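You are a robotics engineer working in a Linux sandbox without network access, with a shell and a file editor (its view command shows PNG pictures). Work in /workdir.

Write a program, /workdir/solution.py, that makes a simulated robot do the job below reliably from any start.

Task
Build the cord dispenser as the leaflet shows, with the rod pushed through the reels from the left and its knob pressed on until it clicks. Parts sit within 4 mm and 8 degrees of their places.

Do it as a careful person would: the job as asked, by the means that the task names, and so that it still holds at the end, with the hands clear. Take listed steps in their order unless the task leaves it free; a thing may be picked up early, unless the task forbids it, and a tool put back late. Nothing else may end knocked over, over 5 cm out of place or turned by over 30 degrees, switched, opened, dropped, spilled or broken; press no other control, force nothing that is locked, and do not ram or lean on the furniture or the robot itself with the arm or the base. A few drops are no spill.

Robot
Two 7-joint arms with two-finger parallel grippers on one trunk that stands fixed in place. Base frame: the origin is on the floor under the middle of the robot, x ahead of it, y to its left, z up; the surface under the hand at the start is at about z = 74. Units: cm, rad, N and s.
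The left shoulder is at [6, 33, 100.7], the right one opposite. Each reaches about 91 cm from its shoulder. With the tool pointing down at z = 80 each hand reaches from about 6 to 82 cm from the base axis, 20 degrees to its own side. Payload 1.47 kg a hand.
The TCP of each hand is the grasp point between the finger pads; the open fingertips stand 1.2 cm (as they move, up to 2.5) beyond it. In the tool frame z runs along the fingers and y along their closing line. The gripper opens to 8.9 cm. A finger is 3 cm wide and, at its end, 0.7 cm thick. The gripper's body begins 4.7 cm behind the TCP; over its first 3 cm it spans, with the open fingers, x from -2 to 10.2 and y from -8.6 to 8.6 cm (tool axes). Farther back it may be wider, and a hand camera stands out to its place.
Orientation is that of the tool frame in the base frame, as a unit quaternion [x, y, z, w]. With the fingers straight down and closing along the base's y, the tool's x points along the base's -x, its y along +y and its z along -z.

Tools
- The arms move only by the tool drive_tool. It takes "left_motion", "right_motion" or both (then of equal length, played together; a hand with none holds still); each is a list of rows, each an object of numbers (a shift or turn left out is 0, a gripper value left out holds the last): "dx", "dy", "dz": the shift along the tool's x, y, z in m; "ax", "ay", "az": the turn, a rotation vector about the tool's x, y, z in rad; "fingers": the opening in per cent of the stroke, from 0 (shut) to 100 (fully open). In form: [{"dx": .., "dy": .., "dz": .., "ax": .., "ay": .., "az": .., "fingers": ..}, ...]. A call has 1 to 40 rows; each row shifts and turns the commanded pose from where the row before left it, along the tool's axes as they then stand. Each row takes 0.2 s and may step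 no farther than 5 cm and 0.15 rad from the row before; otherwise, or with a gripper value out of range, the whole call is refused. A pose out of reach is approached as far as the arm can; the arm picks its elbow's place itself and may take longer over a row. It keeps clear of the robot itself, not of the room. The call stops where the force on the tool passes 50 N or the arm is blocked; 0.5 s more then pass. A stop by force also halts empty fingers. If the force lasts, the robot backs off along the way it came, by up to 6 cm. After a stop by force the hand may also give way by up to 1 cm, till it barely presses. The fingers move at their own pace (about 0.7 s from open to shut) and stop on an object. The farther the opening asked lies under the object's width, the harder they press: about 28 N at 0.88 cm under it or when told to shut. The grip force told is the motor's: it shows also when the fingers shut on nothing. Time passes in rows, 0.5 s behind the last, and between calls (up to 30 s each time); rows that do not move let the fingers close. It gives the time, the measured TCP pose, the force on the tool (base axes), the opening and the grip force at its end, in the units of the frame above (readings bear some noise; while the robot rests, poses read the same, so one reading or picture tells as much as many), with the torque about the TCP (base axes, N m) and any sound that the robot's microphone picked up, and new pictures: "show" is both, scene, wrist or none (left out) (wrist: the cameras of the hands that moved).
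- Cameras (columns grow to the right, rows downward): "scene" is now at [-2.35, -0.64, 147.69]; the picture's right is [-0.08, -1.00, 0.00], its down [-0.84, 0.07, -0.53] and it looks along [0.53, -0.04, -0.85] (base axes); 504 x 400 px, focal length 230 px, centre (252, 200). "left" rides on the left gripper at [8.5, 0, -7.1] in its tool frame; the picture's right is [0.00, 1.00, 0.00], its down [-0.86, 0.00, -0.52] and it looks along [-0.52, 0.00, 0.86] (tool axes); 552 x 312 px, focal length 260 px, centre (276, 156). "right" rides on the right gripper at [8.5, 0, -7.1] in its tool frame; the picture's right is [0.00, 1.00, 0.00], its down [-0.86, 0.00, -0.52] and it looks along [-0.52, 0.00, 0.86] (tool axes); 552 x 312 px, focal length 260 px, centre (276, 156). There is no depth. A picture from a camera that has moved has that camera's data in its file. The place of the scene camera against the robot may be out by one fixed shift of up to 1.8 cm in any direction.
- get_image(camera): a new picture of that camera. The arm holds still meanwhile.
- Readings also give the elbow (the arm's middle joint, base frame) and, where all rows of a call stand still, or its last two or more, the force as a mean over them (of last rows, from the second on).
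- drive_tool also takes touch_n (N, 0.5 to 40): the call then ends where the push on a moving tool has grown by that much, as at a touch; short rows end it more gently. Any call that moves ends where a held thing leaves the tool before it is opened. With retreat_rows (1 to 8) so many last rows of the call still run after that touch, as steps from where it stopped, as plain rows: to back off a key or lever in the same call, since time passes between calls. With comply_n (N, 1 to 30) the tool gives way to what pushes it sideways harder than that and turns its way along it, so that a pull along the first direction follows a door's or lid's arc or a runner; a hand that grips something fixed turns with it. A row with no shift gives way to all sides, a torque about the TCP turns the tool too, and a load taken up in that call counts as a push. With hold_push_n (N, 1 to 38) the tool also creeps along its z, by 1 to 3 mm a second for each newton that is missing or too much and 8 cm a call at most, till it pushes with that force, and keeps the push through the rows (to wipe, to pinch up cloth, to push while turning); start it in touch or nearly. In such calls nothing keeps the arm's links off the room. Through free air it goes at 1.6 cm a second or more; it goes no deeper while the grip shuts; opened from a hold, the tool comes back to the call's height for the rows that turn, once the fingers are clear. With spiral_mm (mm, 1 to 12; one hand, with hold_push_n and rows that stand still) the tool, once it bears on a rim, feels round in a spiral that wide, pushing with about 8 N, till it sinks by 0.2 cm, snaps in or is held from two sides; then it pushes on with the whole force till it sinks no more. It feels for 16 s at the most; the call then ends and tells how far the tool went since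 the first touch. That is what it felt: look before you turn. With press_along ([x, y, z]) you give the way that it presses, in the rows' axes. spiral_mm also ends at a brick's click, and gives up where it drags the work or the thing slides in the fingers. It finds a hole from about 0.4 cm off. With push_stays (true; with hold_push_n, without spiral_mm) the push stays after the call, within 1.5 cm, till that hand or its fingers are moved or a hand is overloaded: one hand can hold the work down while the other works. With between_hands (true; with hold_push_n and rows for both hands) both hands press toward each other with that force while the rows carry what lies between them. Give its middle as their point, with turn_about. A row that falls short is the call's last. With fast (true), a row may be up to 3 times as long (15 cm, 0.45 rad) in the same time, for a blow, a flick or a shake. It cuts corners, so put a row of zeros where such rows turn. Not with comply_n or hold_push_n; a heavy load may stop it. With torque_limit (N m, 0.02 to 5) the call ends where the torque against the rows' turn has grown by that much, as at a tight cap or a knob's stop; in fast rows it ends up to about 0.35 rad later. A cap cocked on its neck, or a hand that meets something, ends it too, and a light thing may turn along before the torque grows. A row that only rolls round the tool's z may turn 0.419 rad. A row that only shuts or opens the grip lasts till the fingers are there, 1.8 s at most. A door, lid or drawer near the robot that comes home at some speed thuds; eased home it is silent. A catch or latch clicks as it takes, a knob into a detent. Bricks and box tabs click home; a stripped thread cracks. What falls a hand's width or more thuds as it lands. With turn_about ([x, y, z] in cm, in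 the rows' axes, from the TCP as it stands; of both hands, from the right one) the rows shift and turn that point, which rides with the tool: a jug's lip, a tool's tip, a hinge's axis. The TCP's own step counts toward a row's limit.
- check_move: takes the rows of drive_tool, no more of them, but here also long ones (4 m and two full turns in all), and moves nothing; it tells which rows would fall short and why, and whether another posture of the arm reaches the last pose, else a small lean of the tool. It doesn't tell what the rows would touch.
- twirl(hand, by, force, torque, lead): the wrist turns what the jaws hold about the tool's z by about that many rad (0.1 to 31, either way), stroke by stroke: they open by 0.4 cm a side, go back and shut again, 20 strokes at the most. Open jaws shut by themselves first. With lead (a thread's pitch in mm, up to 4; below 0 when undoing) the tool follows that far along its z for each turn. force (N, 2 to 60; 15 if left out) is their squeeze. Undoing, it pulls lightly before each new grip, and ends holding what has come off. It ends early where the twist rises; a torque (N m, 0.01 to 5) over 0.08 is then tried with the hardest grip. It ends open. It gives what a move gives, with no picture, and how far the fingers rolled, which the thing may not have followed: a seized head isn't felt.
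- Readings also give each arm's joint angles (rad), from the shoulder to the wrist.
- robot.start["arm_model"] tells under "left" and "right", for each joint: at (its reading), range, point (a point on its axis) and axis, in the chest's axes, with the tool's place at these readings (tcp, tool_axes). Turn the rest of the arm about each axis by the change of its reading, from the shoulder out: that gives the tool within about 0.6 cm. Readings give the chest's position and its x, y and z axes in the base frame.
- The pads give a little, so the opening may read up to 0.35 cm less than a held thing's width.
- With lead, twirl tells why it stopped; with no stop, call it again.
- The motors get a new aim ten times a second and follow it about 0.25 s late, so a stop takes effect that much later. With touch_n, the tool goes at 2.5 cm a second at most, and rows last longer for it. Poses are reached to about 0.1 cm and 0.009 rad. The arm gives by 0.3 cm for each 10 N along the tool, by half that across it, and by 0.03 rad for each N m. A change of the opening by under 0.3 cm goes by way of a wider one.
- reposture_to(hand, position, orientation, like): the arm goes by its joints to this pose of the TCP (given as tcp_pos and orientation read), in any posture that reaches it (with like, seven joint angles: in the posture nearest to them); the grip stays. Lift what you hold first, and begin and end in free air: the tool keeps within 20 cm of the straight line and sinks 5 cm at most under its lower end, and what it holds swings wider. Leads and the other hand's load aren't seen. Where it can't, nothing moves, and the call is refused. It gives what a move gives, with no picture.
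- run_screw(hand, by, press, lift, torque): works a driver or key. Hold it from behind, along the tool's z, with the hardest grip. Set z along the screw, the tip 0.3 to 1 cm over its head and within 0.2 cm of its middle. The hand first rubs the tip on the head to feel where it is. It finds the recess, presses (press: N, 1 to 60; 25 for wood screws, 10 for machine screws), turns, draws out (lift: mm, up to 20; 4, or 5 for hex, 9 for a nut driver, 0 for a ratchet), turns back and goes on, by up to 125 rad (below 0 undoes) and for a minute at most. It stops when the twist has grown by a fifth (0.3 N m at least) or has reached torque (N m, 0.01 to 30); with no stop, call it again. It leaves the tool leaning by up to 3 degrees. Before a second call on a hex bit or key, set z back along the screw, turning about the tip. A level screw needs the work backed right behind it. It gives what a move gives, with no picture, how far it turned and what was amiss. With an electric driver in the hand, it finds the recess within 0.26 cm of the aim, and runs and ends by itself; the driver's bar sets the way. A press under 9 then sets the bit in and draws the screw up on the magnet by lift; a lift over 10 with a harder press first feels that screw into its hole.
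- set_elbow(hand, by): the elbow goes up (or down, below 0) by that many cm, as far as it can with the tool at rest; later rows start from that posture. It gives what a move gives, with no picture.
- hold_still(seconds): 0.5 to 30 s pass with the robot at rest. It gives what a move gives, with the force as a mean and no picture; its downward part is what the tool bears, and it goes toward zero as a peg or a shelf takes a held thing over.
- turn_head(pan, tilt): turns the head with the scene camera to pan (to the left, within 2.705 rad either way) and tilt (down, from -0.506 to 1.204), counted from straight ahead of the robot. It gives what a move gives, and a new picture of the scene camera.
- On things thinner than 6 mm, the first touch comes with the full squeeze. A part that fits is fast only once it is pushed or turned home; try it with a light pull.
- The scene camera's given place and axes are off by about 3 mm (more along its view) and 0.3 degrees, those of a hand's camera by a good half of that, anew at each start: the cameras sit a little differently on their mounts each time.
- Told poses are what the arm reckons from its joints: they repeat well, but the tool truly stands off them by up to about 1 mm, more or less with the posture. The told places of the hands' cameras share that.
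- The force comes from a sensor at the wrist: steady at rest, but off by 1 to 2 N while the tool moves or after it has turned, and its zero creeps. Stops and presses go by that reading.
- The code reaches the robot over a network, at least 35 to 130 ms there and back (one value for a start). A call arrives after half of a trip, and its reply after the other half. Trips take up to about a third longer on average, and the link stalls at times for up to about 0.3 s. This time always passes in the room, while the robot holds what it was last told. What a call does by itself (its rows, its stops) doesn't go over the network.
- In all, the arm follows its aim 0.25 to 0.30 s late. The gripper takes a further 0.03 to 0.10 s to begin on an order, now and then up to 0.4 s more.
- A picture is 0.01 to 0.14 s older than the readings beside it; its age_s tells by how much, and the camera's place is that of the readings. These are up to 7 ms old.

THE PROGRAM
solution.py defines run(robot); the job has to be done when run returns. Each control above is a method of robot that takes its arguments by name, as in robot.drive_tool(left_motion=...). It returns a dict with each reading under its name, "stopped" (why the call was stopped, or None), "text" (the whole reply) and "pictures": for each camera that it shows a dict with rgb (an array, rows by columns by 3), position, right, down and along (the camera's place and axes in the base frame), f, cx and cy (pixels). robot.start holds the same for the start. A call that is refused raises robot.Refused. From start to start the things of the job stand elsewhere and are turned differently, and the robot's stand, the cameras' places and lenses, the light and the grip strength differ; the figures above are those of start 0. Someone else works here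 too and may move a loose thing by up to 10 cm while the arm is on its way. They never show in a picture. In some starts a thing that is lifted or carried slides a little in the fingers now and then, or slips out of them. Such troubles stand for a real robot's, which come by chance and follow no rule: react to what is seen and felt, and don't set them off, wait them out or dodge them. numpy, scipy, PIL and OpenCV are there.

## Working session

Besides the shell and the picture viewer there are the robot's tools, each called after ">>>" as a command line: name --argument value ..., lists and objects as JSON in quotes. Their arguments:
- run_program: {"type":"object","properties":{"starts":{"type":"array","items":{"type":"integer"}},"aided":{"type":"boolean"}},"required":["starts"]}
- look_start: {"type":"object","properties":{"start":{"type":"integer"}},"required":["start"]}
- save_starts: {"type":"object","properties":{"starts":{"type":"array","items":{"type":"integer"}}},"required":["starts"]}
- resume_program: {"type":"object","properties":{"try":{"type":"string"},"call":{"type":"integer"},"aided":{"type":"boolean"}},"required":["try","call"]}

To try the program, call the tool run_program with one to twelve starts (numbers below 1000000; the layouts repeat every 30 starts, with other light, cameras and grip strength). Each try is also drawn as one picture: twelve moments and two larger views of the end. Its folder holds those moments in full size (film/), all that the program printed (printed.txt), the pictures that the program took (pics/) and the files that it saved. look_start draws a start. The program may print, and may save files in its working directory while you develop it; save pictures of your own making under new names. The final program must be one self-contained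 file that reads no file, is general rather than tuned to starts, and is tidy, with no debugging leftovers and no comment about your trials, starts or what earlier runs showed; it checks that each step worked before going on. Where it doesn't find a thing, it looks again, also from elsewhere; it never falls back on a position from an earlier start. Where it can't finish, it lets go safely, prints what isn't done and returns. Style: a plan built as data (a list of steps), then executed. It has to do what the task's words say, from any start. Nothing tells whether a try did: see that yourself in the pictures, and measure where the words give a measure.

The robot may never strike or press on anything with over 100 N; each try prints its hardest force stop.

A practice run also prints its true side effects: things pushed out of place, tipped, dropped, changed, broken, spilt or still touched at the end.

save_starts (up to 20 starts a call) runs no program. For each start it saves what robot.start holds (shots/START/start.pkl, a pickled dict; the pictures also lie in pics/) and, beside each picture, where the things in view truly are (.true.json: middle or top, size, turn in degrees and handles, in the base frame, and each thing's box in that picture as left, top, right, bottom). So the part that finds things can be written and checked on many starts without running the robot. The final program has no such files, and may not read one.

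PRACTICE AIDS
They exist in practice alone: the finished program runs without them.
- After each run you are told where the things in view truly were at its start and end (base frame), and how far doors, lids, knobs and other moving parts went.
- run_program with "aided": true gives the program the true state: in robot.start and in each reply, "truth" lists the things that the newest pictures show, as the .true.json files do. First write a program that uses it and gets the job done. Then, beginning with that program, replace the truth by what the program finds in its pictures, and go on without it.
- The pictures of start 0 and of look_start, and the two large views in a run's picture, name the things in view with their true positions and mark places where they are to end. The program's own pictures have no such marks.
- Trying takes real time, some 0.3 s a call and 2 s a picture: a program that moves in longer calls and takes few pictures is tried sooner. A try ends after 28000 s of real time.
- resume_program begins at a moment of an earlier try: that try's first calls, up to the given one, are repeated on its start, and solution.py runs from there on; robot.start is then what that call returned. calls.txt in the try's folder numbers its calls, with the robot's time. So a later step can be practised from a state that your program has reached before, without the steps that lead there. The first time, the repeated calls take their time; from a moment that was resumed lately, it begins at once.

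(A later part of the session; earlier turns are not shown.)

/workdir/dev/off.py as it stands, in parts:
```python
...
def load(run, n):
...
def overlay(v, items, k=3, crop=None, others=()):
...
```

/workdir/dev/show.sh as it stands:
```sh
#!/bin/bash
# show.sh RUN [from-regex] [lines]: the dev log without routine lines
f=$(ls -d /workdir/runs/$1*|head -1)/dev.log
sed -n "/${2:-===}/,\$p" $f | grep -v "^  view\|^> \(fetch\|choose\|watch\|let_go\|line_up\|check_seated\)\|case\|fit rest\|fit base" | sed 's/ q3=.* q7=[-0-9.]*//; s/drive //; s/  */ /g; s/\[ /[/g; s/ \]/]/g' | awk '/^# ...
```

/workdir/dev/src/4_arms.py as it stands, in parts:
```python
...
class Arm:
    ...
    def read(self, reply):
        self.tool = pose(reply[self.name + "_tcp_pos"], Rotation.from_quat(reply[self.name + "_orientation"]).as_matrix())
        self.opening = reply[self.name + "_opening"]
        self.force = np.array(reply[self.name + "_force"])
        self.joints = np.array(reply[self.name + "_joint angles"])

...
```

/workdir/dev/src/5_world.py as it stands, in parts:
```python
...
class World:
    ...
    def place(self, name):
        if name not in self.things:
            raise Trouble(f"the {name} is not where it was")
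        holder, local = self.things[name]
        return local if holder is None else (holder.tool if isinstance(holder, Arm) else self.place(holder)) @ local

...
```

>>> run_program --starts '[4,5,6,7,8,9,10,11]' --aided true

```text
start 4: the program ran to its end; ended at 497 s after 282 calls; force stops 0; side effects: none; picture: runs/022_start4/film.png
truly, at the start (base frame, cm): dispenser base middle [46.8, 3.8, 77.1], turned -95.0 degrees; divider middle [41.2, 27.8, 76.6], turned -106.0 degrees; divider middle [39.2, 21.1, 76.6], turned -106.0 degrees; red cord reel middle [39.5, -28.8, 75.5], turned -100.0 degrees; yellow cord reel middle [51.3, -17.2, 75.5], turned -178.0 degrees; blue cord reel middle [41.5, -17.8, 75.5], turned 111.0 degrees; reel rod middle [46.2, 23.8, 76.7], turned -17.0 degrees; cord comb middle [33.9, -2.6, 75.5], turned 70.0 degrees; rod knob middle [53.9, -30.5, 75.1], turned 92.0 degrees; parts rest middle [42.3, 23.8, 75.4], turned -106.0 degrees; leaflet middle [69.1, -1.6, 87.3], turned -99.0 degrees; yellow sample case middle [40.0, -42.5, 74.8], turned -6.0 degrees
truly, at the end (base frame, cm): dispenser base middle [46.8, 3.5, 77.1], turned -95.0 degrees; divider middle [48.1, 5.5, 77.4], turned -95.0 degrees; divider middle [47.7, 1.3, 77.4], turned -95.0 degrees; red cord reel middle [48.3, 7.4, 78.7], turned 175.0 degrees; yellow cord reel middle [47.9, 3.2, 78.7], turned -5.0 degrees; blue cord reel middle [47.5, -1.0, 78.7], turned -5.0 degrees; reel rod middle [48.0, 3.7, 78.9], turned -5.0 degrees; cord comb middle [42.5, 3.8, 77.1], turned 85.0 degrees; rod knob middle [47.2, -4.7, 78.9], turned -5.0 degrees; parts rest middle [42.3, 23.9, 75.4], turned -107.0 degrees; yellow sample case middle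 [40.0, -42.5, 74.8], turned -6.0 degrees; brown mailer left inner wall middle [38.7, -53.6, 74.1], turned to 0.0 degrees (shut 90.0, open 0.0); brown mailer left wall top middle [38.7, -57.0, 74.1], turned to 0.0 degrees (shut 90.0, open 0.0); brown mailer left outer wall middle [38.7, -60.5, 74.1], turned to -0.0 degrees (shut 90.0, open 0.0); brown mailer left front ear middle [30.3, -61.6, 74.1], turned to -0.0 degrees (shut 90.0, open 0.0); brown mailer left back ear middle [47.1, -61.6, 74.1], turned to 0.0 degrees (shut 90.0, open 0.0)
truly, parts that move: brown mailer left inner wall turns from 90 (shut) to 0 (open) degrees: 0 at the start, 0 to 0 on the way, 0 at the end; brown mailer left wall top turns from 90 (shut) to 0 (open) degrees: 0 at the start, 0 to 0 on the way, 0 at the end; brown mailer left outer wall turns from 90 (shut) to 0 (open) degrees: -0 at the start, -0 to -0 on the way, -0 at the end; brown mailer left back ear turns from 90 (shut) to 0 (open) degrees: 0 at the start, 0 to 0 on the way, 0 at the end; brown mailer left front ear turns from 90 (shut) to 0 (open) degrees: -0 at the start, -0 to -0 on the way, -0 at the end
calls 282 views 88 real 989 cpu 57

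start 5: the program ran to its end; ended at 529 s after 309 calls; force stops 0; side effects: none; picture: runs/022_start5/film.png
truly, at the start (base frame, cm): dispenser base middle [40.0, 2.0, 77.1], turned -165.0 degrees; divider middle [45.0, 26.0, 76.6], turned -121.0 degrees; divider middle [41.4, 20.0, 76.6], turned -121.0 degrees; red cord reel middle [49.3, -26.3, 75.5], turned -167.0 degrees; yellow cord reel middle [58.7, 3.1, 75.5], turned 72.0 degrees; blue cord reel middle [40.8, -12.4, 75.5], turned -133.0 degrees; reel rod middle [48.9, 20.8, 76.7], turned -31.0 degrees; cord comb middle [57.7, -13.3, 75.5], turned -174.0 degrees; rod knob middle [55.9, -29.3, 75.1], turned 8.0 degrees; parts rest middle [45.2, 21.8, 75.4], turned -121.0 degrees; yellow sample case middle [45.0, -42.5, 74.8], turned -6.0 degrees; leaflet middle [76.8, -3.6, 87.3], turned -89.0 degrees
truly, at the end (base frame, cm): dispenser base middle [35.7, 2.4, 77.1], turned -90.0 degrees; divider middle [36.9, 4.5, 77.4], turned -90.0 degrees; divider middle [36.9, 0.2, 77.4], turned -90.0 degrees; red cord reel middle [36.9, 6.4, 78.7], turned 180.0 degrees; yellow cord reel middle [36.9, 2.1, 78.7], turned 0.0 degrees; blue cord reel middle [36.9, -2.1, 78.7], turned 0.0 degrees; reel rod middle [36.9, 2.7, 78.9], turned 0.0 degrees; cord comb middle [31.5, 2.4, 77.1], turned 90.0 degrees; rod knob middle [36.9, -5.8, 78.9], turned 0.0 degrees; parts rest middle [45.1, 21.8, 75.4], turned -121.0 degrees; yellow sample case middle [45.0, -42.5, 74.8], turned -6.0 degrees; brown mailer left inner wall middle [43.7, -53.6, 74.1], turned to 0.0 degrees (shut 90.0, open 0.0); green sample case middle [57.0, -49.5, 74.8], turned 5.0 degrees; brown mailer left outer wall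 middle [43.7, -60.5, 74.1], turned to -0.0 degrees (shut 90.0, open 0.0); brown mailer left front ear middle [35.3, -61.6, 74.1], turned to -0.0 degrees (shut 90.0, open 0.0); brown mailer left back ear middle [52.1, -61.6, 74.1], turned to 0.0 degrees (shut 90.0, open 0.0)
truly, parts that move: brown mailer left inner wall turns from 90 (shut) to 0 (open) degrees: 0 at the start, 0 to 0 on the way, 0 at the end; brown mailer left wall top turns from 90 (shut) to 0 (open) degrees: 0 at the start, 0 to 0 on the way, 0 at the end; brown mailer left outer wall turns from 90 (shut) to 0 (open) degrees: -0 at the start, -0 to -0 on the way, -0 at the end; brown mailer left front ear turns from 90 (shut) to 0 (open) degrees: -0 at the start, -0 to -0 on the way, -0 at the end; brown mailer left back ear turns from 90 (shut) to 0 (open) degrees: 0 at the start, 0 to 0 on the way, 0 at the end
calls 309 views 95 real 1026 cpu 43

start 6: the program ran to its end; ended at 1156 s after 594 calls; force stops 0; side effects: none; picture: runs/022_start6/film.png
truly, at the start (base frame, cm): dispenser base middle [46.8, 12.8, 77.1], turned -69.0 degrees; divider middle [41.6, 38.5, 76.6], turned -121.0 degrees; divider middle [38.0, 32.5, 76.6], turned -121.0 degrees; red cord reel middle [29.3, -14.3, 75.5], turned 87.0 degrees; yellow cord reel middle [51.4, -7.9, 75.5], turned -122.0 degrees; blue cord reel middle [37.0, -8.5, 75.5], turned -83.0 degrees; reel rod middle [45.5, 33.4, 76.7], turned -31.0 degrees; cord comb middle [32.7, 4.6, 75.5], turned 80.0 degrees; rod knob middle [51.7, -18.8, 75.1], turned 9.0 degrees; parts rest middle [41.7, 34.4, 75.4], turned -121.0 degrees; leaflet middle [70.6, 16.3, 87.3], turned -90.0 degrees; yellow sample case middle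 [40.0, -32.5, 74.8], turned -6.0 degrees; green sample case middle [52.0, -39.5, 74.8], turned 5.0 degrees
truly, at the end (base frame, cm): dispenser base middle [44.7, -10.6, 77.1], turned -105.0 degrees; divider middle [46.3, -8.8, 77.4], turned -105.0 degrees; divider middle [45.2, -13.0, 77.4], turned -105.0 degrees; red cord reel middle [46.8, -7.0, 78.7], turned -15.0 degrees; yellow cord reel middle [45.7, -11.1, 78.7], turned 165.0 degrees; blue cord reel middle [44.6, -15.1, 78.7], turned 165.0 degrees; reel rod middle [45.8, -10.6, 78.9], turned -15.0 degrees; cord comb middle [40.6, -9.5, 77.1], turned 75.0 degrees; rod knob middle [43.6, -18.8, 78.9], turned 165.0 degrees; yellow sample case middle [40.0, -32.5, 74.8], turned -6.0 degrees; parts rest middle [41.6, 34.5, 75.4], turned -121.0 degrees; brown mailer left inner wall middle [38.7, -43.6, 74.1], turned to 0.0 degrees (shut 90.0, open 0.0); brown mailer left wall top middle [38.7, -47.0, 74.1], turned to 0.0 degrees (shut 90.0, open 0.0); green sample case middle [52.0, -39.5, 74.8], turned 5.0 degrees; brown mailer left outer wall middle [38.7, -50.5, 74.1], turned to -0.0 degrees (shut 90.0, open 0.0); brown mailer left front ear middle [30.3, -51.6, 74.1], turned to -0.0 degrees (shut 90.0, open 0.0)
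truly, parts that move: brown mailer left inner wall turns from 90 (shut) to 0 (open) degrees: 0 at the start, 0 to 0 on the way, 0 at the end; brown mailer left wall top turns from 90 (shut) to 0 (open) degrees: 0 at the start, 0 to 0 on the way, 0 at the end; brown mailer left outer wall turns from 90 (shut) to 0 (open) degrees: -0 at the start, -0 to -0 on the way, -0 at the end; brown mailer left front ear turns from 90 (shut) to 0 (open) degrees: -0 at the start, -0 to -0 on the way, -0 at the end; brown mailer left back ear turns from 90 (shut) to 0 (open) degrees: 0 at the start, 0 to 0 on the way, 0 at the end; brown mailer left lid wing turns from 90 (shut) to 0 (open) degrees: 0 at the start, 0 to 0 on the way, 0 at the end
Trouble on the way to 'rod started from the left': the base is not where it was.
Trouble on the way to 'rod started from the left': the base is not where it was.
Trouble on the way to 'rod started from the left': the base is not where it was.
Trouble on the way to 'rod started from the left': the base is not where it was.
Trouble on the way to 'base standing with its pins toward the robot': the hands are in each other's way.
Trouble on the way to 'base standing with its pins toward the robot': the hands are in each other's way.
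calls 594 views 183 real 2219 cpu 206

start 7: the program ran to its end; ended at 526 s after 306 calls; force stops 0; side effects: none; picture: runs/022_start7/film.png
truly, at the start (base frame, cm): dispenser base middle [50.9, 0.7, 77.1], turned -160.0 degrees; divider middle [52.1, 26.8, 76.6], turned -73.0 degrees; divider middle [54.2, 20.1, 76.6], turned -73.0 degrees; red cord reel middle [36.9, -35.1, 75.5], turned -53.0 degrees; yellow cord reel middle [59.8, -16.7, 75.5], turned -85.0 degrees; blue cord reel middle [40.5, -18.0, 75.5], turned -132.0 degrees; reel rod middle [58.5, 26.3, 76.7], turned 17.0 degrees; cord comb middle [39.2, 18.6, 75.5], turned -72.0 degrees; rod knob middle [52.8, -16.3, 75.1], turned -106.0 degrees; parts rest middle [55.3, 24.1, 75.4], turned -73.0 degrees; leaflet middle [79.5, -9.4, 87.3], turned -76.0 degrees; yellow sample case middle [50.0, -42.5, 74.8], turned -6.0 degrees
truly, at the end (base frame, cm): dispenser base middle [50.2, 0.5, 77.1], turned -90.0 degrees; divider middle [51.3, 2.6, 77.4], turned -90.0 degrees; divider middle [51.4, -1.7, 77.4], turned -90.0 degrees; red cord reel middle [51.3, 4.5, 78.7], turned 0.0 degrees; yellow cord reel middle [51.3, 0.2, 78.7], turned -180.0 degrees; blue cord reel middle [51.3, -4.0, 78.7], turned -180.0 degrees; reel rod middle [51.3, 0.8, 78.9], turned 0.0 degrees; cord comb middle [45.9, 0.4, 77.1], turned -90.0 degrees; rod knob middle [51.3, -7.7, 78.9], turned -180.0 degrees; yellow sample case middle [50.0, -42.5, 74.8], turned -6.0 degrees; parts rest middle [55.2, 24.1, 75.4], turned -73.0 degrees; brown mailer left inner wall middle [48.7, -53.6, 74.1], turned to 0.0 degrees (shut 90.0, open 0.0); brown mailer left front ear middle [40.3, -61.6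, 74.1], turned to -0.0 degrees (shut 90.0, open 0.0); brown mailer left outer wall middle [48.7, -60.5, 74.1], turned to -0.0 degrees (shut 90.0, open 0.0); brown mailer left back ear middle [57.1, -61.6, 74.1], turned to 0.0 degrees (shut 90.0, open 0.0)
truly, parts that move: brown mailer left inner wall turns from 90 (shut) to 0 (open) degrees: 0 at the start, 0 to 0 on the way, 0 at the end; brown mailer left wall top turns from 90 (shut) to 0 (open) degrees: 0 at the start, 0 to 0 on the way, 0 at the end; brown mailer left front ear turns from 90 (shut) to 0 (open) degrees: -0 at the start, -0 to -0 on the way, -0 at the end; brown mailer left outer wall turns from 90 (shut) to 0 (open) degrees: -0 at the start, -0 to -0 on the way, -0 at the end; brown mailer left back ear turns from 90 (shut) to 0 (open) degrees: 0 at the start, 0 to 0 on the way, 0 at the end
calls 306 views 97 real 1055 cpu 70

start 8: the program ran to its end; ended at 453 s after 276 calls; force stops 0; side effects: none; picture: runs/022_start8/film.png
truly, at the start (base frame, cm): dispenser base middle [66.7, 2.7, 77.1], turned -92.0 degrees; divider middle [56.7, 28.3, 76.6], turned -111.0 degrees; divider middle [54.2, 21.7, 76.6], turned -111.0 degrees; red cord reel middle [53.8, -33.5, 75.5], turned 142.0 degrees; yellow cord reel middle [75.6, -15.2, 75.5], turned -18.0 degrees; blue cord reel middle [66.8, -23.9, 75.5], turned 29.0 degrees; reel rod middle [61.5, 23.9, 76.7], turned -21.0 degrees; cord comb middle [49.7, -13.1, 75.5], turned -169.0 degrees; rod knob middle [57.2, -19.2, 75.1], turned -114.0 degrees; yellow sample case middle [60.0, -42.5, 74.8], turned -6.0 degrees; parts rest middle [57.6, 24.2, 75.4], turned -111.0 degrees; brown mailer left inner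 wall middle [58.7, -53.6, 74.1], turned to 0.0 degrees (shut 90.0, open 0.0); green sample case middle [72.0, -49.5, 74.8], turned 5.0 degrees; brown mailer left wall top middle [58.7, -57.0, 74.1], turned to 0.0 degrees (shut 90.0, open 0.0)
truly, at the end (base frame, cm): dispenser base middle [66.7, 2.4, 77.1], turned -92.0 degrees; divider middle [67.9, 4.4, 77.4], turned -92.0 degrees; divider middle [67.8, 0.2, 77.4], turned -92.0 degrees; red cord reel middle [68.0, 6.3, 78.7], turned 178.0 degrees; yellow cord reel middle [67.8, 2.1, 78.7], turned 178.0 degrees; blue cord reel middle [67.7, -2.1, 78.7], turned -2.0 degrees; reel rod middle [67.9, 2.6, 78.9], turned -2.0 degrees; cord comb middle [62.5, 2.5, 77.1], turned 88.0 degrees; rod knob middle [67.5, -5.9, 78.9], turned -2.0 degrees; parts rest middle [57.5, 24.2, 75.4], turned -111.0 degrees; yellow sample case middle [60.0, -42.5, 74.8], turned -6.0 degrees; brown mailer left inner wall middle [58.7, -53.6, 74.1], turned to 0.0 degrees (shut 90.0, open 0.0); brown mailer left front ear middle [50.3, -61.6, 74.1], turned to -0.0 degrees (shut 90.0, open 0.0); brown mailer left outer wall middle [58.7, -60.5, 74.1], turned to -0.0 degrees (shut 90.0, open 0.0)
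truly, parts that move: brown mailer left inner wall turns from 90 (shut) to 0 (open) degrees: 0 at the start, 0 to 0 on the way, 0 at the end; brown mailer left wall top turns from 90 (shut) to 0 (open) degrees: 0 at the start, 0 to 0 on the way, 0 at the end; brown mailer left outer wall turns from 90 (shut) to 0 (open) degrees: -0 at the start, -0 to -0 on the way, -0 at the end; brown mailer left front ear turns from 90 (shut) to 0 (open) degrees: -0 at the start, -0 to -0 on the way, -0 at the end; brown mailer left back ear turns from 90 (shut) to 0 (open) degrees: 0 at the start, 0 to 0 on the way, 0 at the end
calls 276 views 89 real 847 cpu 38

start 9: the program ran to its end; ended at 839 s after 486 calls; force stops 0; side effects: none; picture: runs/022_start9/film.png
truly, at the start (base frame, cm): dispenser base middle [54.3, 3.9, 77.1], turned 5.0 degrees; divider middle [56.0, 28.5, 76.6], turned -74.0 degrees; divider middle [57.9, 21.7, 76.6], turned -74.0 degrees; red cord reel middle [46.6, -12.1, 75.5], turned 149.0 degrees; yellow cord reel middle [62.9, -18.7, 75.5], turned -86.0 degrees; blue cord reel middle [37.2, -10.7, 75.5], turned 41.0 degrees; reel rod middle [62.4, 27.8, 76.7], turned 15.0 degrees; cord comb middle [42.7, 18.3, 75.5], turned 88.0 degrees; rod knob middle [54.5, -25.8, 75.1], turned 78.0 degrees; parts rest middle [59.1, 25.7, 75.4], turned -74.0 degrees; yellow sample case middle [50.0, -42.5, 74.8], turned -6.0 degrees; leaflet middle [81.1, 2.9, 87.3], turned -98.0 degrees
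truly, at the end (base frame, cm): dispenser base middle [54.6, -17.9, 77.1], turned -94.0 degrees; divider middle [55.9, -15.9, 77.4], turned -94.0 degrees; divider middle [55.6, -20.1, 77.4], turned -94.0 degrees; red cord reel middle [56.1, -13.8, 78.5], turned -4.0 degrees; yellow cord reel middle [55.7, -18.2, 78.5], turned 176.0 degrees; blue cord reel middle [55.4, -22.2, 78.5], turned -4.0 degrees; reel rod middle [55.3, 2.9, 74.8], turned 6.0 degrees; cord comb middle [42.7, 18.3, 75.5], turned 88.0 degrees; rod knob middle [54.2, -28.5, 75.1], turned 70.0 degrees; yellow sample case middle [50.0, -42.5, 74.8], turned -6.0 degrees; parts rest middle [59.1, 25.7, 75.4], turned -75.0 degrees; brown mailer left inner wall middle [48.7, -53.6, 74.1], turned to 0.0 degrees (shut 90.0, open 0.0); brown mailer left front ear middle [40.3, -61.6, 74.1], turned to -0.0 degrees (shut 90.0, open 0.0); brown mailer left outer wall middle [48.7, -60.5, 74.1], turned to -0.0 degrees (shut 90.0, open 0.0); brown mailer left back ear middle [57.1, -61.6, 74.1], turned to 0.0 degrees (shut 90.0, open 0.0)
truly, parts that move: brown mailer left inner wall turns from 90 (shut) to 0 (open) degrees: 0 at the start, 0 to 0 on the way, 0 at the end; brown mailer left wall top turns from 90 (shut) to 0 (open) degrees: 0 at the start, 0 to 0 on the way, 0 at the end; brown mailer left outer wall turns from 90 (shut) to 0 (open) degrees: -0 at the start, -0 to -0 on the way, -0 at the end; brown mailer left back ear turns from 90 (shut) to 0 (open) degrees: 0 at the start, 0 to 0 on the way, 0 at the end; brown mailer left lid wing turns from 90 (shut) to 0 (open) degrees: 0 at the start, 0 to 0 on the way, 0 at the end; brown mailer left front ear turns from 90 (shut) to 0 (open) degrees: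 -0 at the start, -0 to -0 on the way, -0 at the end
Trouble on the way to 'base standing with its pins toward the robot': the base is not where it was.
Trouble on the way to 'base standing with its pins toward the robot': a part slipped out of the fingers.
Trouble on the way to 'rod started from the left': the rod does not go in.
Trouble on the way to 'rod started from the left': the base is not where it was.
Trouble on the way to 'rod started from the left': the base is not where it was.
Trouble on the way to 'rod started from the left': the base is not where it was.
Trouble on the way to 'rod started from the left': the base is not where it was.
Trouble on the way to 'rod started from the left': the base is not where it was.
Trouble on the way to 'rod started from the left': the base is not where it was.
Trouble on the way to 'rod started from the left': the rod does not go in.
Not done: base standing with its pins toward the robot; rod started from the left; rod pushed through the reels; knob on the rod; knob pressed on until it clicks; comb on its pins
calls 486 views 149 real 1612 cpu 140

start 10: the program ran to its end; ended at 514 s after 303 calls; force stops 0; side effects: none; picture: runs/022_start10/film.png
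truly, at the start (base frame, cm): dispenser base middle [45.2, 2.5, 77.1], turned 62.0 degrees; divider middle [30.1, 27.3, 76.6], turned -62.0 degrees; divider middle [33.4, 21.1, 76.6], turned -62.0 degrees; red cord reel middle [48.2, -34.1, 75.5], turned 144.0 degrees; yellow cord reel middle [42.0, -12.6, 75.5], turned 2.0 degrees; blue cord reel middle [28.0, -14.5, 75.5], turned 18.0 degrees; reel rod middle [36.5, 28.0, 76.7], turned 28.0 degrees; cord comb middle [28.5, 5.0, 75.5], turned 123.0 degrees; rod knob middle [47.9, -21.1, 75.1], turned -171.0 degrees; parts rest middle [33.7, 25.3, 75.4], turned -62.0 degrees; yellow sample case middle [40.0, -42.5, 74.8], turned -6.0 degrees; leaflet middle [72.4, 0.5, 87.3], turned -98.0 degrees; green sample case middle [52.0, -49.5, 74.8], turned 5.0 degrees
truly, at the end (base frame, cm): dispenser base middle [45.3, 1.9, 77.1], turned -91.0 degrees; divider middle [46.5, 4.0, 77.4], turned -91.0 degrees; divider middle [46.4, -0.3, 77.4], turned -91.0 degrees; red cord reel middle [46.5, 6.1, 78.7], turned 179.0 degrees; yellow cord reel middle [46.5, 1.9, 78.7], turned -1.0 degrees; blue cord reel middle [46.4, -2.4, 78.7], turned -1.0 degrees; reel rod middle [46.5, 2.2, 78.9], turned -1.0 degrees; cord comb middle [41.1, 2.0, 77.1], turned -91.0 degrees; rod knob middle [46.4, -6.2, 78.9], turned 179.0 degrees; parts rest middle [33.7, 25.2, 75.4], turned -62.0 degrees; yellow sample case middle [40.0, -42.5, 74.8], turned -6.0 degrees; brown mailer left inner wall middle [38.7, -53.6, 74.1], turned to 0.0 degrees (shut 90.0, open 0.0); brown mailer left wall top middle [38.7, -57.0, 74.1], turned to 0.0 degrees (shut 90.0, open 0.0); brown mailer left outer wall middle [38.7, -60.5, 74.1], turned to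 -0.0 degrees (shut 90.0, open 0.0); brown mailer left front ear middle [30.3, -61.6, 74.1], turned to -0.0 degrees (shut 90.0, open 0.0); brown mailer left back ear middle [47.1, -61.6, 74.1], turned to 0.0 degrees (shut 90.0, open 0.0)
truly, parts that move: brown mailer left inner wall turns from 90 (shut) to 0 (open) degrees: 0 at the start, 0 to 0 on the way, 0 at the end; brown mailer left wall top turns from 90 (shut) to 0 (open) degrees: 0 at the start, 0 to 0 on the way, 0 at the end; brown mailer left back ear turns from 90 (shut) to 0 (open) degrees: 0 at the start, 0 to 0 on the way, 0 at the end; brown mailer left outer wall turns from 90 (shut) to 0 (open) degrees: -0 at the start, -0 to -0 on the way, -0 at the end; brown mailer left front ear turns from 90 (shut) to 0 (open) degrees: -0 at the start, -0 to -0 on the way, -0 at the end
calls 303 views 95 real 998 cpu 55

start 11: the program ran to its end; ended at 540 s after 300 calls; force stops 0; side effects: none; picture: runs/022_start11/film.png
truly, at the start (base frame, cm): dispenser base middle [53.0, 3.8, 77.1], turned -162.0 degrees; divider middle [48.5, 28.0, 76.6], turned -91.0 degrees; divider middle [48.4, 21.0, 76.6], turned -91.0 degrees; red cord reel middle [38.4, -27.3, 75.5], turned -56.0 degrees; yellow cord reel middle [59.0, -17.5, 75.5], turned 56.0 degrees; blue cord reel middle [44.0, -10.9, 75.5], turned 119.0 degrees; reel rod middle [54.5, 25.5, 76.7], turned -1.0 degrees; cord comb middle [35.2, -12.6, 75.5], turned 108.0 degrees; rod knob middle [47.1, -18.2, 75.1], turned 0.0 degrees; parts rest middle [50.7, 24.4, 75.4], turned -91.0 degrees; yellow sample case middle [50.0, -42.5, 74.8], turned -6.0 degrees; leaflet middle [80.2, 4.2, 87.3], turned -79.0 degrees
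truly, at the end (base frame, cm): dispenser base middle [52.9, 3.1, 77.1], turned -92.0 degrees; divider middle [54.1, 5.2, 77.4], turned -92.0 degrees; divider middle [53.9, 1.0, 77.4], turned -92.0 degrees; red cord reel middle [54.2, 7.1, 78.7], turned -2.0 degrees; yellow cord reel middle [54.0, 2.9, 78.7], turned -2.0 degrees; blue cord reel middle [53.9, -1.2, 78.7], turned -2.0 degrees; reel rod middle [54.1, 3.4, 78.9], turned -2.0 degrees; cord comb middle [48.7, 3.3, 77.1], turned 87.0 degrees; rod knob middle [53.7, -5.1, 78.9], turned -2.0 degrees; parts rest middle [50.6, 24.4, 75.4], turned -90.0 degrees; yellow sample case middle [50.0, -42.5, 74.8], turned -6.0 degrees; brown mailer left inner wall middle [48.7, -53.6, 74.1], turned to 0.0 degrees (shut 90.0, open 0.0); brown mailer left wall top middle [48.7, -57.0, 74.1], turned to 0.0 degrees (shut 90.0, open 0.0); brown mailer left front ear middle [40.3, -61.6, 74.1], turned to -0.0 degrees (shut 90.0, open 0.0); green sample case middle [62.0, -49.5, 74.8], turned 5.0 degrees; brown mailer left outer wall middle [48.7, -60.5, 74.1], turned to -0.0 degrees (shut 90.0, open 0.0)
truly, parts that move: brown mailer left inner wall turns from 90 (shut) to 0 (open) degrees: 0 at the start, 0 to 0 on the way, 0 at the end; brown mailer left wall top turns from 90 (shut) to 0 (open) degrees: 0 at the start, 0 to 0 on the way, 0 at the end; brown mailer left front ear turns from 90 (shut) to 0 (open) degrees: -0 at the start, -0 to -0 on the way, -0 at the end; brown mailer left outer wall turns from 90 (shut) to 0 (open) degrees: -0 at the start, -0 to -0 on the way, -0 at the end; brown mailer left back ear turns from 90 (shut) to 0 (open) degrees: 0 at the start, 0 to 0 on the way, 0 at the end
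calls 300 views 91 real 1103 cpu 69
```

```bash
cd /workdir; dev/show.sh 022_start6 'step 7' 50 | cut -c1-150; echo; dev/show.sh 022_start9 'step 7' 50 | cut -c1-150
```

```text
=== step 7 rod started from the left (after call 181)
 way left->left z[-0. 0. -1.] w1.0 o3.2 cpu 0.2
> pick rod
 fit rod 0.59 moved [-0.03 0.01 -0.01] rot [-0.02 0.01 -0.11] err[-0. 0.01 -0.01]
#186 t307.2 l n13 {'touch_n': 5} p[45.83 34.05 78.56] F[-0.3 0.1 0.] o3.2 g0.0 
 fit rod 0.74 moved [-0.01 -0. -0.06] rot [-0.12 0.07 0.01] err[-0.01 0. -0.05]
#194 t325.2 repos r n0 {} p[36.15 13.96 93.62] F[-0.3 -0.1 -0.2] o8.89 g0.1 
 held2 rod [0.67] first 0.64 n91 moved [-0.06 -0.01 -0.21] nominal+ [-0.06 -0.01 -0.21] rot [0. -2.63 0.13] err[-0.02 -0.07 0.18]
 offset rod [-16.99 -0.01 4.84] rot [-0.09 -2.97 -0.41]
#198 t332.2 l n12 {'touch_n': 5} p[47.96 30.8 80.56] F[0.3 -0.1 -0.4] o0.97 g27.8 
#199 t333.4 l n3 {'touch_n': 5} p[47.94 29.93 80.57] F[0.2 0.4 -0.5] o0.97 g28.5 
 held2 rod [0.54] first 0.54 n91 moved [0.01 -0.01 -0.1] nominal+ [-0.05 -0.02 -0.31] rot [-0.01 -2.77 0.25] err[0.01 -0.06 0.29]
 offset rod [-16.22 -0.03 0.04] rot [0.03 -0.46 -0.01]
#203 t338.8 l n8 {'touch_n': 10} p[48.04 27.24 80.55] F[0.1 3.2 0.2] o0.97 g28.0 {} 
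!!! the base is not where it was
> recover
=== step 1 base standing with its pins toward the robot (after call 207)
 search base 0.60 at [46.63 10.84 74.] err[0.03 -0.06 0.08]
=== step 7 rod started from the left (after call 210)
 held2 rod [0.6] first 0.58 n91 moved [-0.02 0.01 0.38] nominal+ [-0.07 -0.01 0.07] rot [-0.01 -2.4 0.23] err[0.01 -0.14 -0.13]
 offset rod [-17.06 -0.02 4.68] rot [-0.45 0.27 -0.36]
#216 t364.0 l n11 {'touch_n': 5} p[48.38 28.86 80.92] F[0. 0.1 -0.3] o0.97 g27.9 
#217 t365.2 l n3 {'touch_n': 5} p[48.35 27.92 80.9] F[0.1 0.1 -0.4] o0.97 g28.1 
 held2 rod [0.54] first 0.44 n91 moved [0.04 -0. -0.41] nominal+ [-0.03 -0.01 -0.34] rot [-0.01 -3.03 0.29] err[0.02 -0.04 0.36]
 offset rod [-16.15 0.15 0.34] rot [0.07 -0.71 -0.5]
#220 t368.8 l n2 {'touch_n': 5} p[48.25 27.95 80.53] F[0.3 -0.3 -0.4] o0.97 g28.4 
 held2 rod [0.54] first 0.54 n91 moved [0.03 0. -0.01] nominal+ [0.01 -0.01 -0.36] rot [-0.01 -2.71 0.28] err[0.02 -0.06 0.29]
 offset rod [-16.23 -0. 0.07] rot [0.03 0.16 -0.26]
#224 t374.7 l n8 {'touch_n': 10} p[48.27 25.26 80.48] F[0.2 3.2 0.9] o0.97 g28.2 {} 
!!! the base is not where it was
> recover
=== step 1 base standing with its pins toward the robot (after call 228)
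 search base 0.59 at [46.5 8.89 73.99] err[0. -0.01 0.06]
=== step 7 rod started from the left (after call 231)
 held2 rod [0.64] first 0.62 n91 moved [-0.04 -0.01 0.39] nominal+ [-0.03 -0.02 0.04] rot [-0. -1.55 0.18] err[0.01 -0.05 -0.06]
 offset rod [-17.09 -0.01 4.76] rot [-0.24 1.21 -0.16]
#237 t400.9 l n11 {'touch_n': 5} p[48.57 26.83 80.8] F[0.1 0.1 -0.2] o0.97 g28.3 
#238 t402.1 l n3 {'touch_n': 5} p[48.55 25.95 80.82] F[0. 0.2 -0.5] o0.97 g28.3 
 held2 rod [0.56] first 0.56 n91 moved [0.03 0. -0.29] nominal+ [-0. -0.02 -0.26] rot [0. -2.75 0.09] err[-0. 0. 0.3]
 offset rod [-16.25 0.09 0.16] rot [-0.11 -0.89 -0.04]
#241 t407.6 l n2 {'touch_n': 5} p[48.56 25.82 80.59] F[0.2 -0.2 -0.4] o0.97 g27.7 
 held2 rod [0.56] first 0.56 n91 moved [0.01 0.01 -0.07] nominal+ [0. -0.01 -0.32] rot [-0. -2.93 0.08] err[0.01 0. 0.32]
 offset rod [-16.15 0.11 0.06] rot [-0.17 -0.21 -0.04]
#244 t413.0 l n2 {'touch_n': 5} p[48.42 25.82 80.56] F[0.2 -0.2 -0.3] o0.97 g28.1 
 held2 rod [0.56] first 0.56 n91 moved [-0.01 -0. -0.] nominal+ [-0. -0.02 -0.32] rot [-0. -3.05 0.09] err[-0.03 -0.01 0.29]
 offset rod [-16.14 -0.05 0.01] rot [-0.15 -0.33 0.03]
#248 t420.5 l n8 {'touch_n': 10} p[48.33 23.28 80.51] F[0.1 3.5 0.3] o0.97 g27.2 {} 
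!!! the base is not where it was
> recover
> put_down rod

=== step 7 rod started from the left (after call 211)
 way left->left z[0. 0. -1.] w1.0 o3.2 cpu 0.2
> pick rod
 fit rod 0.78 moved [0. 0.03 -0.] rot [-0.02 -0.01 0.09] err[0.07 -0.12 -0.03]
#216 t337.7 l n14 {'touch_n': 5} p[62.35 28.37 78.55] F[-0.3 -0.1 0.1] o3.2 g0.1 
 fit rod 0.78 moved [-0.01 0.03 -0.02] rot [-0.11 -0.03 -0.23] err[0.03 -0.1 -0.05]
 held2 rod [0.74] first 0.74 n91 moved [0. 0. 0.05] nominal+ [0. 0. 0.05] rot [0. -1.56 0.08] err[0. -0.12 -0.02]
 offset rod [-16.96 0.1 4.87] rot [0.15 -1.43 -0.45]
#227 t361.7 l n12 {'touch_n': 5} p[56.98 18.77 80.8] F[0. 0.5 -0.2] o0.96 g28.8 
#228 t362.9 l n3 {'touch_n': 5} p[57.02 17.89 80.8] F[-0.1 -0.3 -0.7] o0.96 g27.6 
 held2 rod [0.57] first 0.49 n91 moved [0.02 -0.01 -0.41] nominal+ [0.02 -0.01 -0.36] rot [0. -2.79 -0.04] err[0. -0.14 0.38]
 offset rod [-16.22 0.05 0.24] rot [0.07 -1.07 0.07]
#231 t366.8 l n2 {'touch_n': 5} p[56.98 17.79 80.4] F[0.2 0. 0.] o0.96 g28.0 
 held2 rod [0.55] first 0.55 n91 moved [0.01 -0. -0.01] nominal+ [0.03 -0.01 -0.37] rot [-0. -3.05 0.02] err[-0.04 -0.09 0.38]
 offset rod [-16.17 0.01 -0.01] rot [0.07 0.19 0.11]
#235 t372.8 l n8 {'touch_n': 10} p[57.02 15.31 80.37] F[0.5 3.3 -0.4] o0.96 g28.1 {} 
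 held2 rod [0.54] first 0.54 n91 moved [0.02 0. -0.05] nominal+ [0.05 -0.01 -0.43] rot [-0. -3.63 0.06] err[0. -0.05 0.4]
 offset rod [-14.44 -0.42 -0.07] rot [-0. -0.32 1.46]
!!! the rod does not go in
> recover
=== step 7 rod started from the left (after call 239)
 held2 rod [0.66] first 0.66 n1 moved [-0.01 0.01 0.07] nominal+ [0.04 -0. -0.35] rot [-0. -3.4 0.08] err[-0. -0.11 0.35]
 offset rod [-18.02 -0.08 4.98] rot [-0.01 0.34 0.25]
#243 t384.0 l n12 {'touch_n': 5} p[57.31 16.88 80.5] F[-0.1 -0.1 -0.2] o0.96 g27.9 
#244 t385.1 l n3 {'touch_n': 5} p[57.31 15.98 80.44] F[0.4 0.1 -0.7] o0.96 g27.9 
 held2 rod [0.52] first 0.52 n91 moved [0. -0.01 -0.01] nominal+ [0.04 -0.01 -0.36] rot [-0. -3.38 0.05] err[-0.02 -0.08 0.4]
 offset rod [-16.13 -0.03 0.05] rot [-0.03 0.37 0.2]
#248 t391.6 l n8 {'touch_n': 10} p[57.31 13.49 80.45] F[0.7 3.9 1.] o0.96 g27.5 {} 
!!! the base is not where it was
> recover
=== step 1 base standing with its pins toward the robot (after call 252)
 search base 0.69 at [55.58 -2.79 73.96] err[-0.11 0.01 0.04]
 search rest 0.64 at [61.57 24.31 74.] err[2.47 -1.39 -1.]
 search rest 0.62 at [58.96 25.64 73.96] err[-0.14 -0.06 -1.04]
=== step 7 rod started from the left (after call 260)
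#267 t431.5 repos r n0 {} p[44.85 -1.45 93.96] F[-3.4 0.8 0.] o8.88 g0.1 
 held2 rod [0.69] first 0.51 n91 moved [-0.01 0.01 0.1] nominal+ [0.03 -0. -0.26] rot [-0. -9.11 -0.01] err[-0.04 -0.08 0.26]
 offset rod [-17. -0.18 4.26] rot [0.02 -5.51 0.14]
#271 t438.8 l n11 {'touch_n': 5} p[57.47 14.96 80.53] F[-0.3 0.3 -0.2] o0.96 g28.0 
#272 t439.9 l n3 {'touch_n': 5} p[57.47 14.05 80.54] F[0. -0.4 -0.6] o0.96 g27.8 
 held2 rod [0.56] first 0.55 n91 moved [0.01 -0.01 -0.28] nominal+ [0.04 -0.01 -0.54] rot [0. -8.14 -0.01] err[-0.06 -0.1 0.54]
 offset rod [-16.12 -0.06 0.39] rot [-0.01 0.87 0.2]
#275 t444.6 l n2 {'touch_n': 5} p[57.49 14.12 80.28] F[-0.1 -0.2 -0.3] o0.96 g27.8 
 held2 rod [0.56] first 0.56 n91 moved [-0. -0. 0.01] nominal+ [0.04 -0.01 -0.53] rot [-0. -8.11 0.03] err[-0.04 -0.14 0.57]
 offset rod [-16.18 -0.04 0.07] rot [-0. 0.41 0.18]
#279 t451.1 l n8 {'touch_n': 10} p[57.43 11.61 80.34] F[-0.1 3.7 0.4] o0.96 g28.1 {} 
!!! the base is not where it was
> recover
> put_down rod
#286 t460.1 l n13 {'touch_n': 3} p[55.28 3.38 79.22] F[0.1 -0.3 1.7] o0.96 g28.7 STOP row 4 (left hand): touch asked; the c 
```

```bash
cd /workdir; for s in 4 5 7 8 10 11; do echo "-- $s"; sed -n '/step 7/,/step 9/p' runs/022_start$s/dev.log | grep "offset\|touch_n': 10\|reviewed" | sed 's/ q3=.* q7=[-0-9.]*//; s/drive //; s/  */ /g; s/\[ /[/g; s/ \]/]/g; s/{.touch_n.: 10}//; s/ o[0-9].*g[0-9.]*//' | uniq | cut -c1-90; done
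```

```text
-- 4
 offset rod [-17.07 -0. 4.9] rot [0.27 -1.01 -0.44]
 offset rod [-16.18 0.06 0.17] rot [0.19 -0.05 -0.44]
 offset rod [-16.21 0.01 -0.03] rot [0.06 -0.8 0.05]
#185 t314.6 l n8  p[49.25 18.14 80.69] F[-2.4 1.1 2.1] {} 
 offset rod [-13.51 -0.05 -0.07] rot [0.15 -2.43 -0.34]
#188 t321.0 l n15  p[48.82 12.87 80.73] F[-4.8 3.6 7.1] {} 
 offset rod [-8.31 -0.07 0.06] rot [0. 0.5 0.1]
 reviewed rod [0.78, 0.48, 0.43] off [-8.32 -0.1 -0.02] err[-0.1 -0.2 -0.08]
 offset rod [-8.34 -0.14 -0.12] rot [0.19 0.04 0.08]
#205 t356.8 l n25  p[48.61 12.08 80.2] F[0.7 1. 0.] STOP row 25 (left hand): touch asked; 
 offset rod [0.49 -0.07 -0.25] rot [0. 0.52 0.25]
 reviewed rod [0.5, 0.5, 0.34] off [-0. 0.03 -0.06] err[-0.06 -0.11 -0.1]
-- 5
 offset rod [-16.97 -0.11 4.79] rot [0.17 -1.25 -0.22]
 offset rod [-16.14 0.01 0.07] rot [-0. -0.19 0.1]
#212 t358.7 l n8  p[36.84 17.39 80.72] F[-2.4 1.1 1.6] {} 
 offset rod [-13.44 -0.19 -0.1] rot [-0.09 -1.16 -0.09]
#215 t362.6 l n15  p[36.95 12.1 80.78] F[-3.3 2. 3.5] {} 
 offset rod [-8.19 -0.33 0.06] rot [-0. -0.95 0.4]
 reviewed rod [0.82, 0.57, 0.53] off [-8.28 -0.11 -0.04] err[-0.17 -0.21 -0.11]
 offset rod [-8.28 -0.17 -0.03] rot [-0.29 0.1 0.29]
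#231 t396.9 l n25  p[36.82 11.25 80.32] F[0.3 1. 0.] STOP row 25 (left hand): touch asked;
 offset rod [0.54 -0.12 -0.12] rot [-0.46 0.58 0.46]
 reviewed rod [0.46, 0.38, 0.38] off [0.45 0.01 -0.01] err[-0.13 -0.53 -0.05]
 offset rod [0.45 0.01 -0.01] rot [0. 0. -0.05]
 reviewed rod [0.81, 0.81, 0.46] off [-0.07 -0.02 -0.] err[-0.13 -0.03 -0.08]
-- 7
 offset rod [-17.05 0.09 4.62] rot [0.1 1.57 -0.31]
 offset rod [-16.2 0.12 0.19] rot [-0.06 -1.8 -0.34]
 offset rod [-16.24 -0.01 -0.01] rot [0.13 -0.07 0.06]
#205 t346.1 l n8  p[51.2 15.27 80.88] F[-0.5 0.3 -0.5] {} 
 offset rod [-13.44 -0.05 0.03] rot [-0.02 0.47 0.24]
#208 t350.0 l n15  p[51.31 10.12 80.87] F[-0.1 0.4 -1.1] {} 
 offset rod [-8.41 0.03 -0.07] rot [-0. -0.55 -0.1]
 reviewed rod [0.77, 0.51, 0.51] off [-8.32 0.04 -0.] err[0.03 -0.27 -0.13]
 offset rod [-8.36 0.08 -0.08] rot [-0.07 0.47 -0.03]
#224 t385.8 l n25  p[51.39 9.06 80.25] F[-1. 7. 0.3] {} 
 offset rod [0.63 0.08 -0.23] rot [-0.15 0.55 0.13]
 reviewed rod [0.54, 0.43, 0.43] off [0.5 -0.01 -0.08] err[0.03 -0.62 -0.08]
 offset rod [0.5 -0.01 -0.08] rot [0. -0.04 -0.07]
 reviewed rod [0.73, 0.73, 0.37] off [-0.09 -0.02 -0.04] err[0.02 -0.04 -0.06]
-- 8
 offset rod [-17.13 -0.17 4.94] rot [0.18 -0.55 -0.19]
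 offset rod [-16.2 -0.02 -0.03] rot [0.21 -0. -0.24]
#186 t300.7 l n8  p[68.37 17.12 80.74] F[-1.1 0.4 0.] {} 
 offset rod [-13.44 -0.12 -0.09] rot [0.23 -0.58 0.05]
#189 t304.6 l n15  p[68.23 11.76 80.72] F[0. -0.5 2.] {} 
 offset rod [-8.2 0.01 -0.03] rot [0.26 -0.44 -0.93]
 reviewed rod [0.86, 0.56, 0.55] off [-8.18 -0.02 -0.03] err[-0.03 -0.11 -0.06]
 offset rod [-8.14 -0.07 -0.01] rot [0.35 0.11 0.05]
#206 t343.9 l n24  p[68.23 10.99 80.41] F[0. 6.6 0.] {} 
 offset rod [0.61 0.05 -0.06] rot [0.1 0.35 0.22]
 reviewed rod [0.49, 0.49, 0.45] off [-0.01 0.04 -0.06] err[-0.02 0.06 -0.07]
-- 10
 offset rod [-16.95 0.02 4.74] rot [-0.05 -0.84 -0.15]
 offset rod [-16.22 -0.02 -0.05] rot [-0.18 -0.06 -0.22]
#210 t335.3 l n8  p[46.44 16.92 80.86] F[-0.3 0.2 -2.8] {} 
 offset rod [-13.62 -0.35 0.07] rot [-0.23 1.3 0.61]
#213 t339.9 l n15  p[46.72 11.57 80.9] F[0.5 0.5 -3.] {} 
 offset rod [-8.65 -0.26 -0.13] rot [-0.08 -0.42 0.31]
 reviewed rod [0.86, 0.86, 0.53] off [-8.49 -0.01 -0.] err[-0.01 -0.22 -0.14]
 offset rod [-8.52 0.04 -0.03] rot [0.03 -0.19 -0.13]
#229 t376.9 l n25  p[46.76 10.31 80.32] F[0.2 7.8 -0.1] {} 
 offset rod [0.67 0.04 -0.14] rot [-0.13 0.13 0.12]
 reviewed rod [0.44, 0.33, 0.32] off [0.61 0.03 -0.01] err[-0.01 -0.76 0.]
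 offset rod [0.61 0.03 -0.01] rot [0. -0.01 -0.07]
 reviewed rod [0.69, 0.69, 0.39] off [0. -0.02 -0.09] err[-0.03 -0.17 -0.11]
-- 11
 offset rod [-16.94 -0.08 4.46] rot [0.23 -1.5 -0.32]
 offset rod [-16.2 -0.06 0.04] rot [0.13 0.51 0.12]
#203 t340.3 l n8  p[54.38 18.32 80.91] F[-2. -0.2 0.1] {} 
 offset rod [-13.49 -0.21 0.04] rot [-0.07 1.08 0.13]
#206 t347.1 l n15  p[54.58 13.08 80.83] F[0.3 0. -1.7] {} 
 offset rod [-8.41 -0.3 -0.16] rot [-0.34 2.29 1.19]
 reviewed rod [0.68, 0.51, 0.5] off [-8.26 -0.02 -0.03] err[-0.02 -0.14 -0.07]
 offset rod [-8.27 0.01 -0.07] rot [-0.31 0.08 0.15]
#222 t383.0 l n25  p[54.74 14.79 80.47] F[0.1 0. -0.3] STOP row 20 (left hand): touch aske
 offset rod [-2.01 0.08 -0.1] rot [-0.15 0.25 0.15]
#224 t387.0 l n11  p[54.54 12.19 80.41] F[0.2 5.7 0.1] {} 
 offset rod [0.65 -0.03 -0.07] rot [0.11 -1.61 0.32]
 reviewed rod [0.64, 0.64, 0.37] off [-0.02 0.01 -0.08] err[0.07 -0.11 -0.05]
```

```bash
cd /workdir; grep -n "view\|held2 rod" runs/022_start9/dev.log | grep -B2 "held2 rod" | head -12 | cut -c1-80; grep -n "view\|held2 rod" runs/022_start6/dev.log | grep -B2 "held2 rod" | head -6 | cut -c1-80; ls runs/022_start9/ov* | wc -l
```

```text
430:  view 72 left
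431:  view 73 right
433:    held2 rod [0.74] first 0.74 n91 moved [0.   0.   0.05] nominal+ [0.   0.
437:  view 74 left
438:  view 75 right
440:    held2 rod [0.57] first 0.49 n91 moved [ 0.02 -0.01 -0.41] nominal+ [ 0.0
443:  view 76 left
444:  view 77 right
446:    held2 rod [0.55] first 0.55 n91 moved [ 0.01 -0.   -0.01] nominal+ [ 0.0
450:  view 78 left
451:  view 79 right
453:    held2 rod [0.54] first 0.54 n91 moved [ 0.02  0.   -0.05] nominal+ [ 0.0
373:  view 64 left
374:  view 65 right
376:    held2 rod [0.67] first 0.64 n91 moved [-0.06 -0.01 -0.21] nominal+ [-0.0
380:  view 66 left
381:  view 67 right
383:    held2 rod [0.54] first 0.54 n91 moved [ 0.01 -0.01 -0.1 ] nominal+ [-0.0
149
```

```bash
cd /workdir; export OMP_NUM_THREADS=1; cat > /tmp/t2.py <<'E'
exec(open('/workdir/dev/off.py').read())
rows=[]
for run,ns in (('022_start9',(72,73,74,75)),('022_start6',(64,65,66,67))):
    tiles=[]
    for n in ns:
        job,v,arm=load(run,n); w=job.world
        t=[t for t in job.truth if t['name']=='reel rod'][0]
        c=np.array(t['centre'])+w.place('rod')[:3,2]*3
        im=overlay(v,[],2,(c,82)); tiles.append(im)
    rows.append(np.hstack(tiles))
cv2.imwrite('/tmp/a.jpg',np.vstack(rows))
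a=cv2.imread('/workdir/runs/022_start9/ov_075.jpg'); b=cv2.imread('/tmp/a.jpg')
a=np.pad(a,((0,0),(0,b.shape[1]-a.shape[1]),(0,0)))
cv2.imwrite('/tmp/m.jpg',np.vstack([b,a]))
E
python /tmp/t2.py
```

```text
(no output)
```

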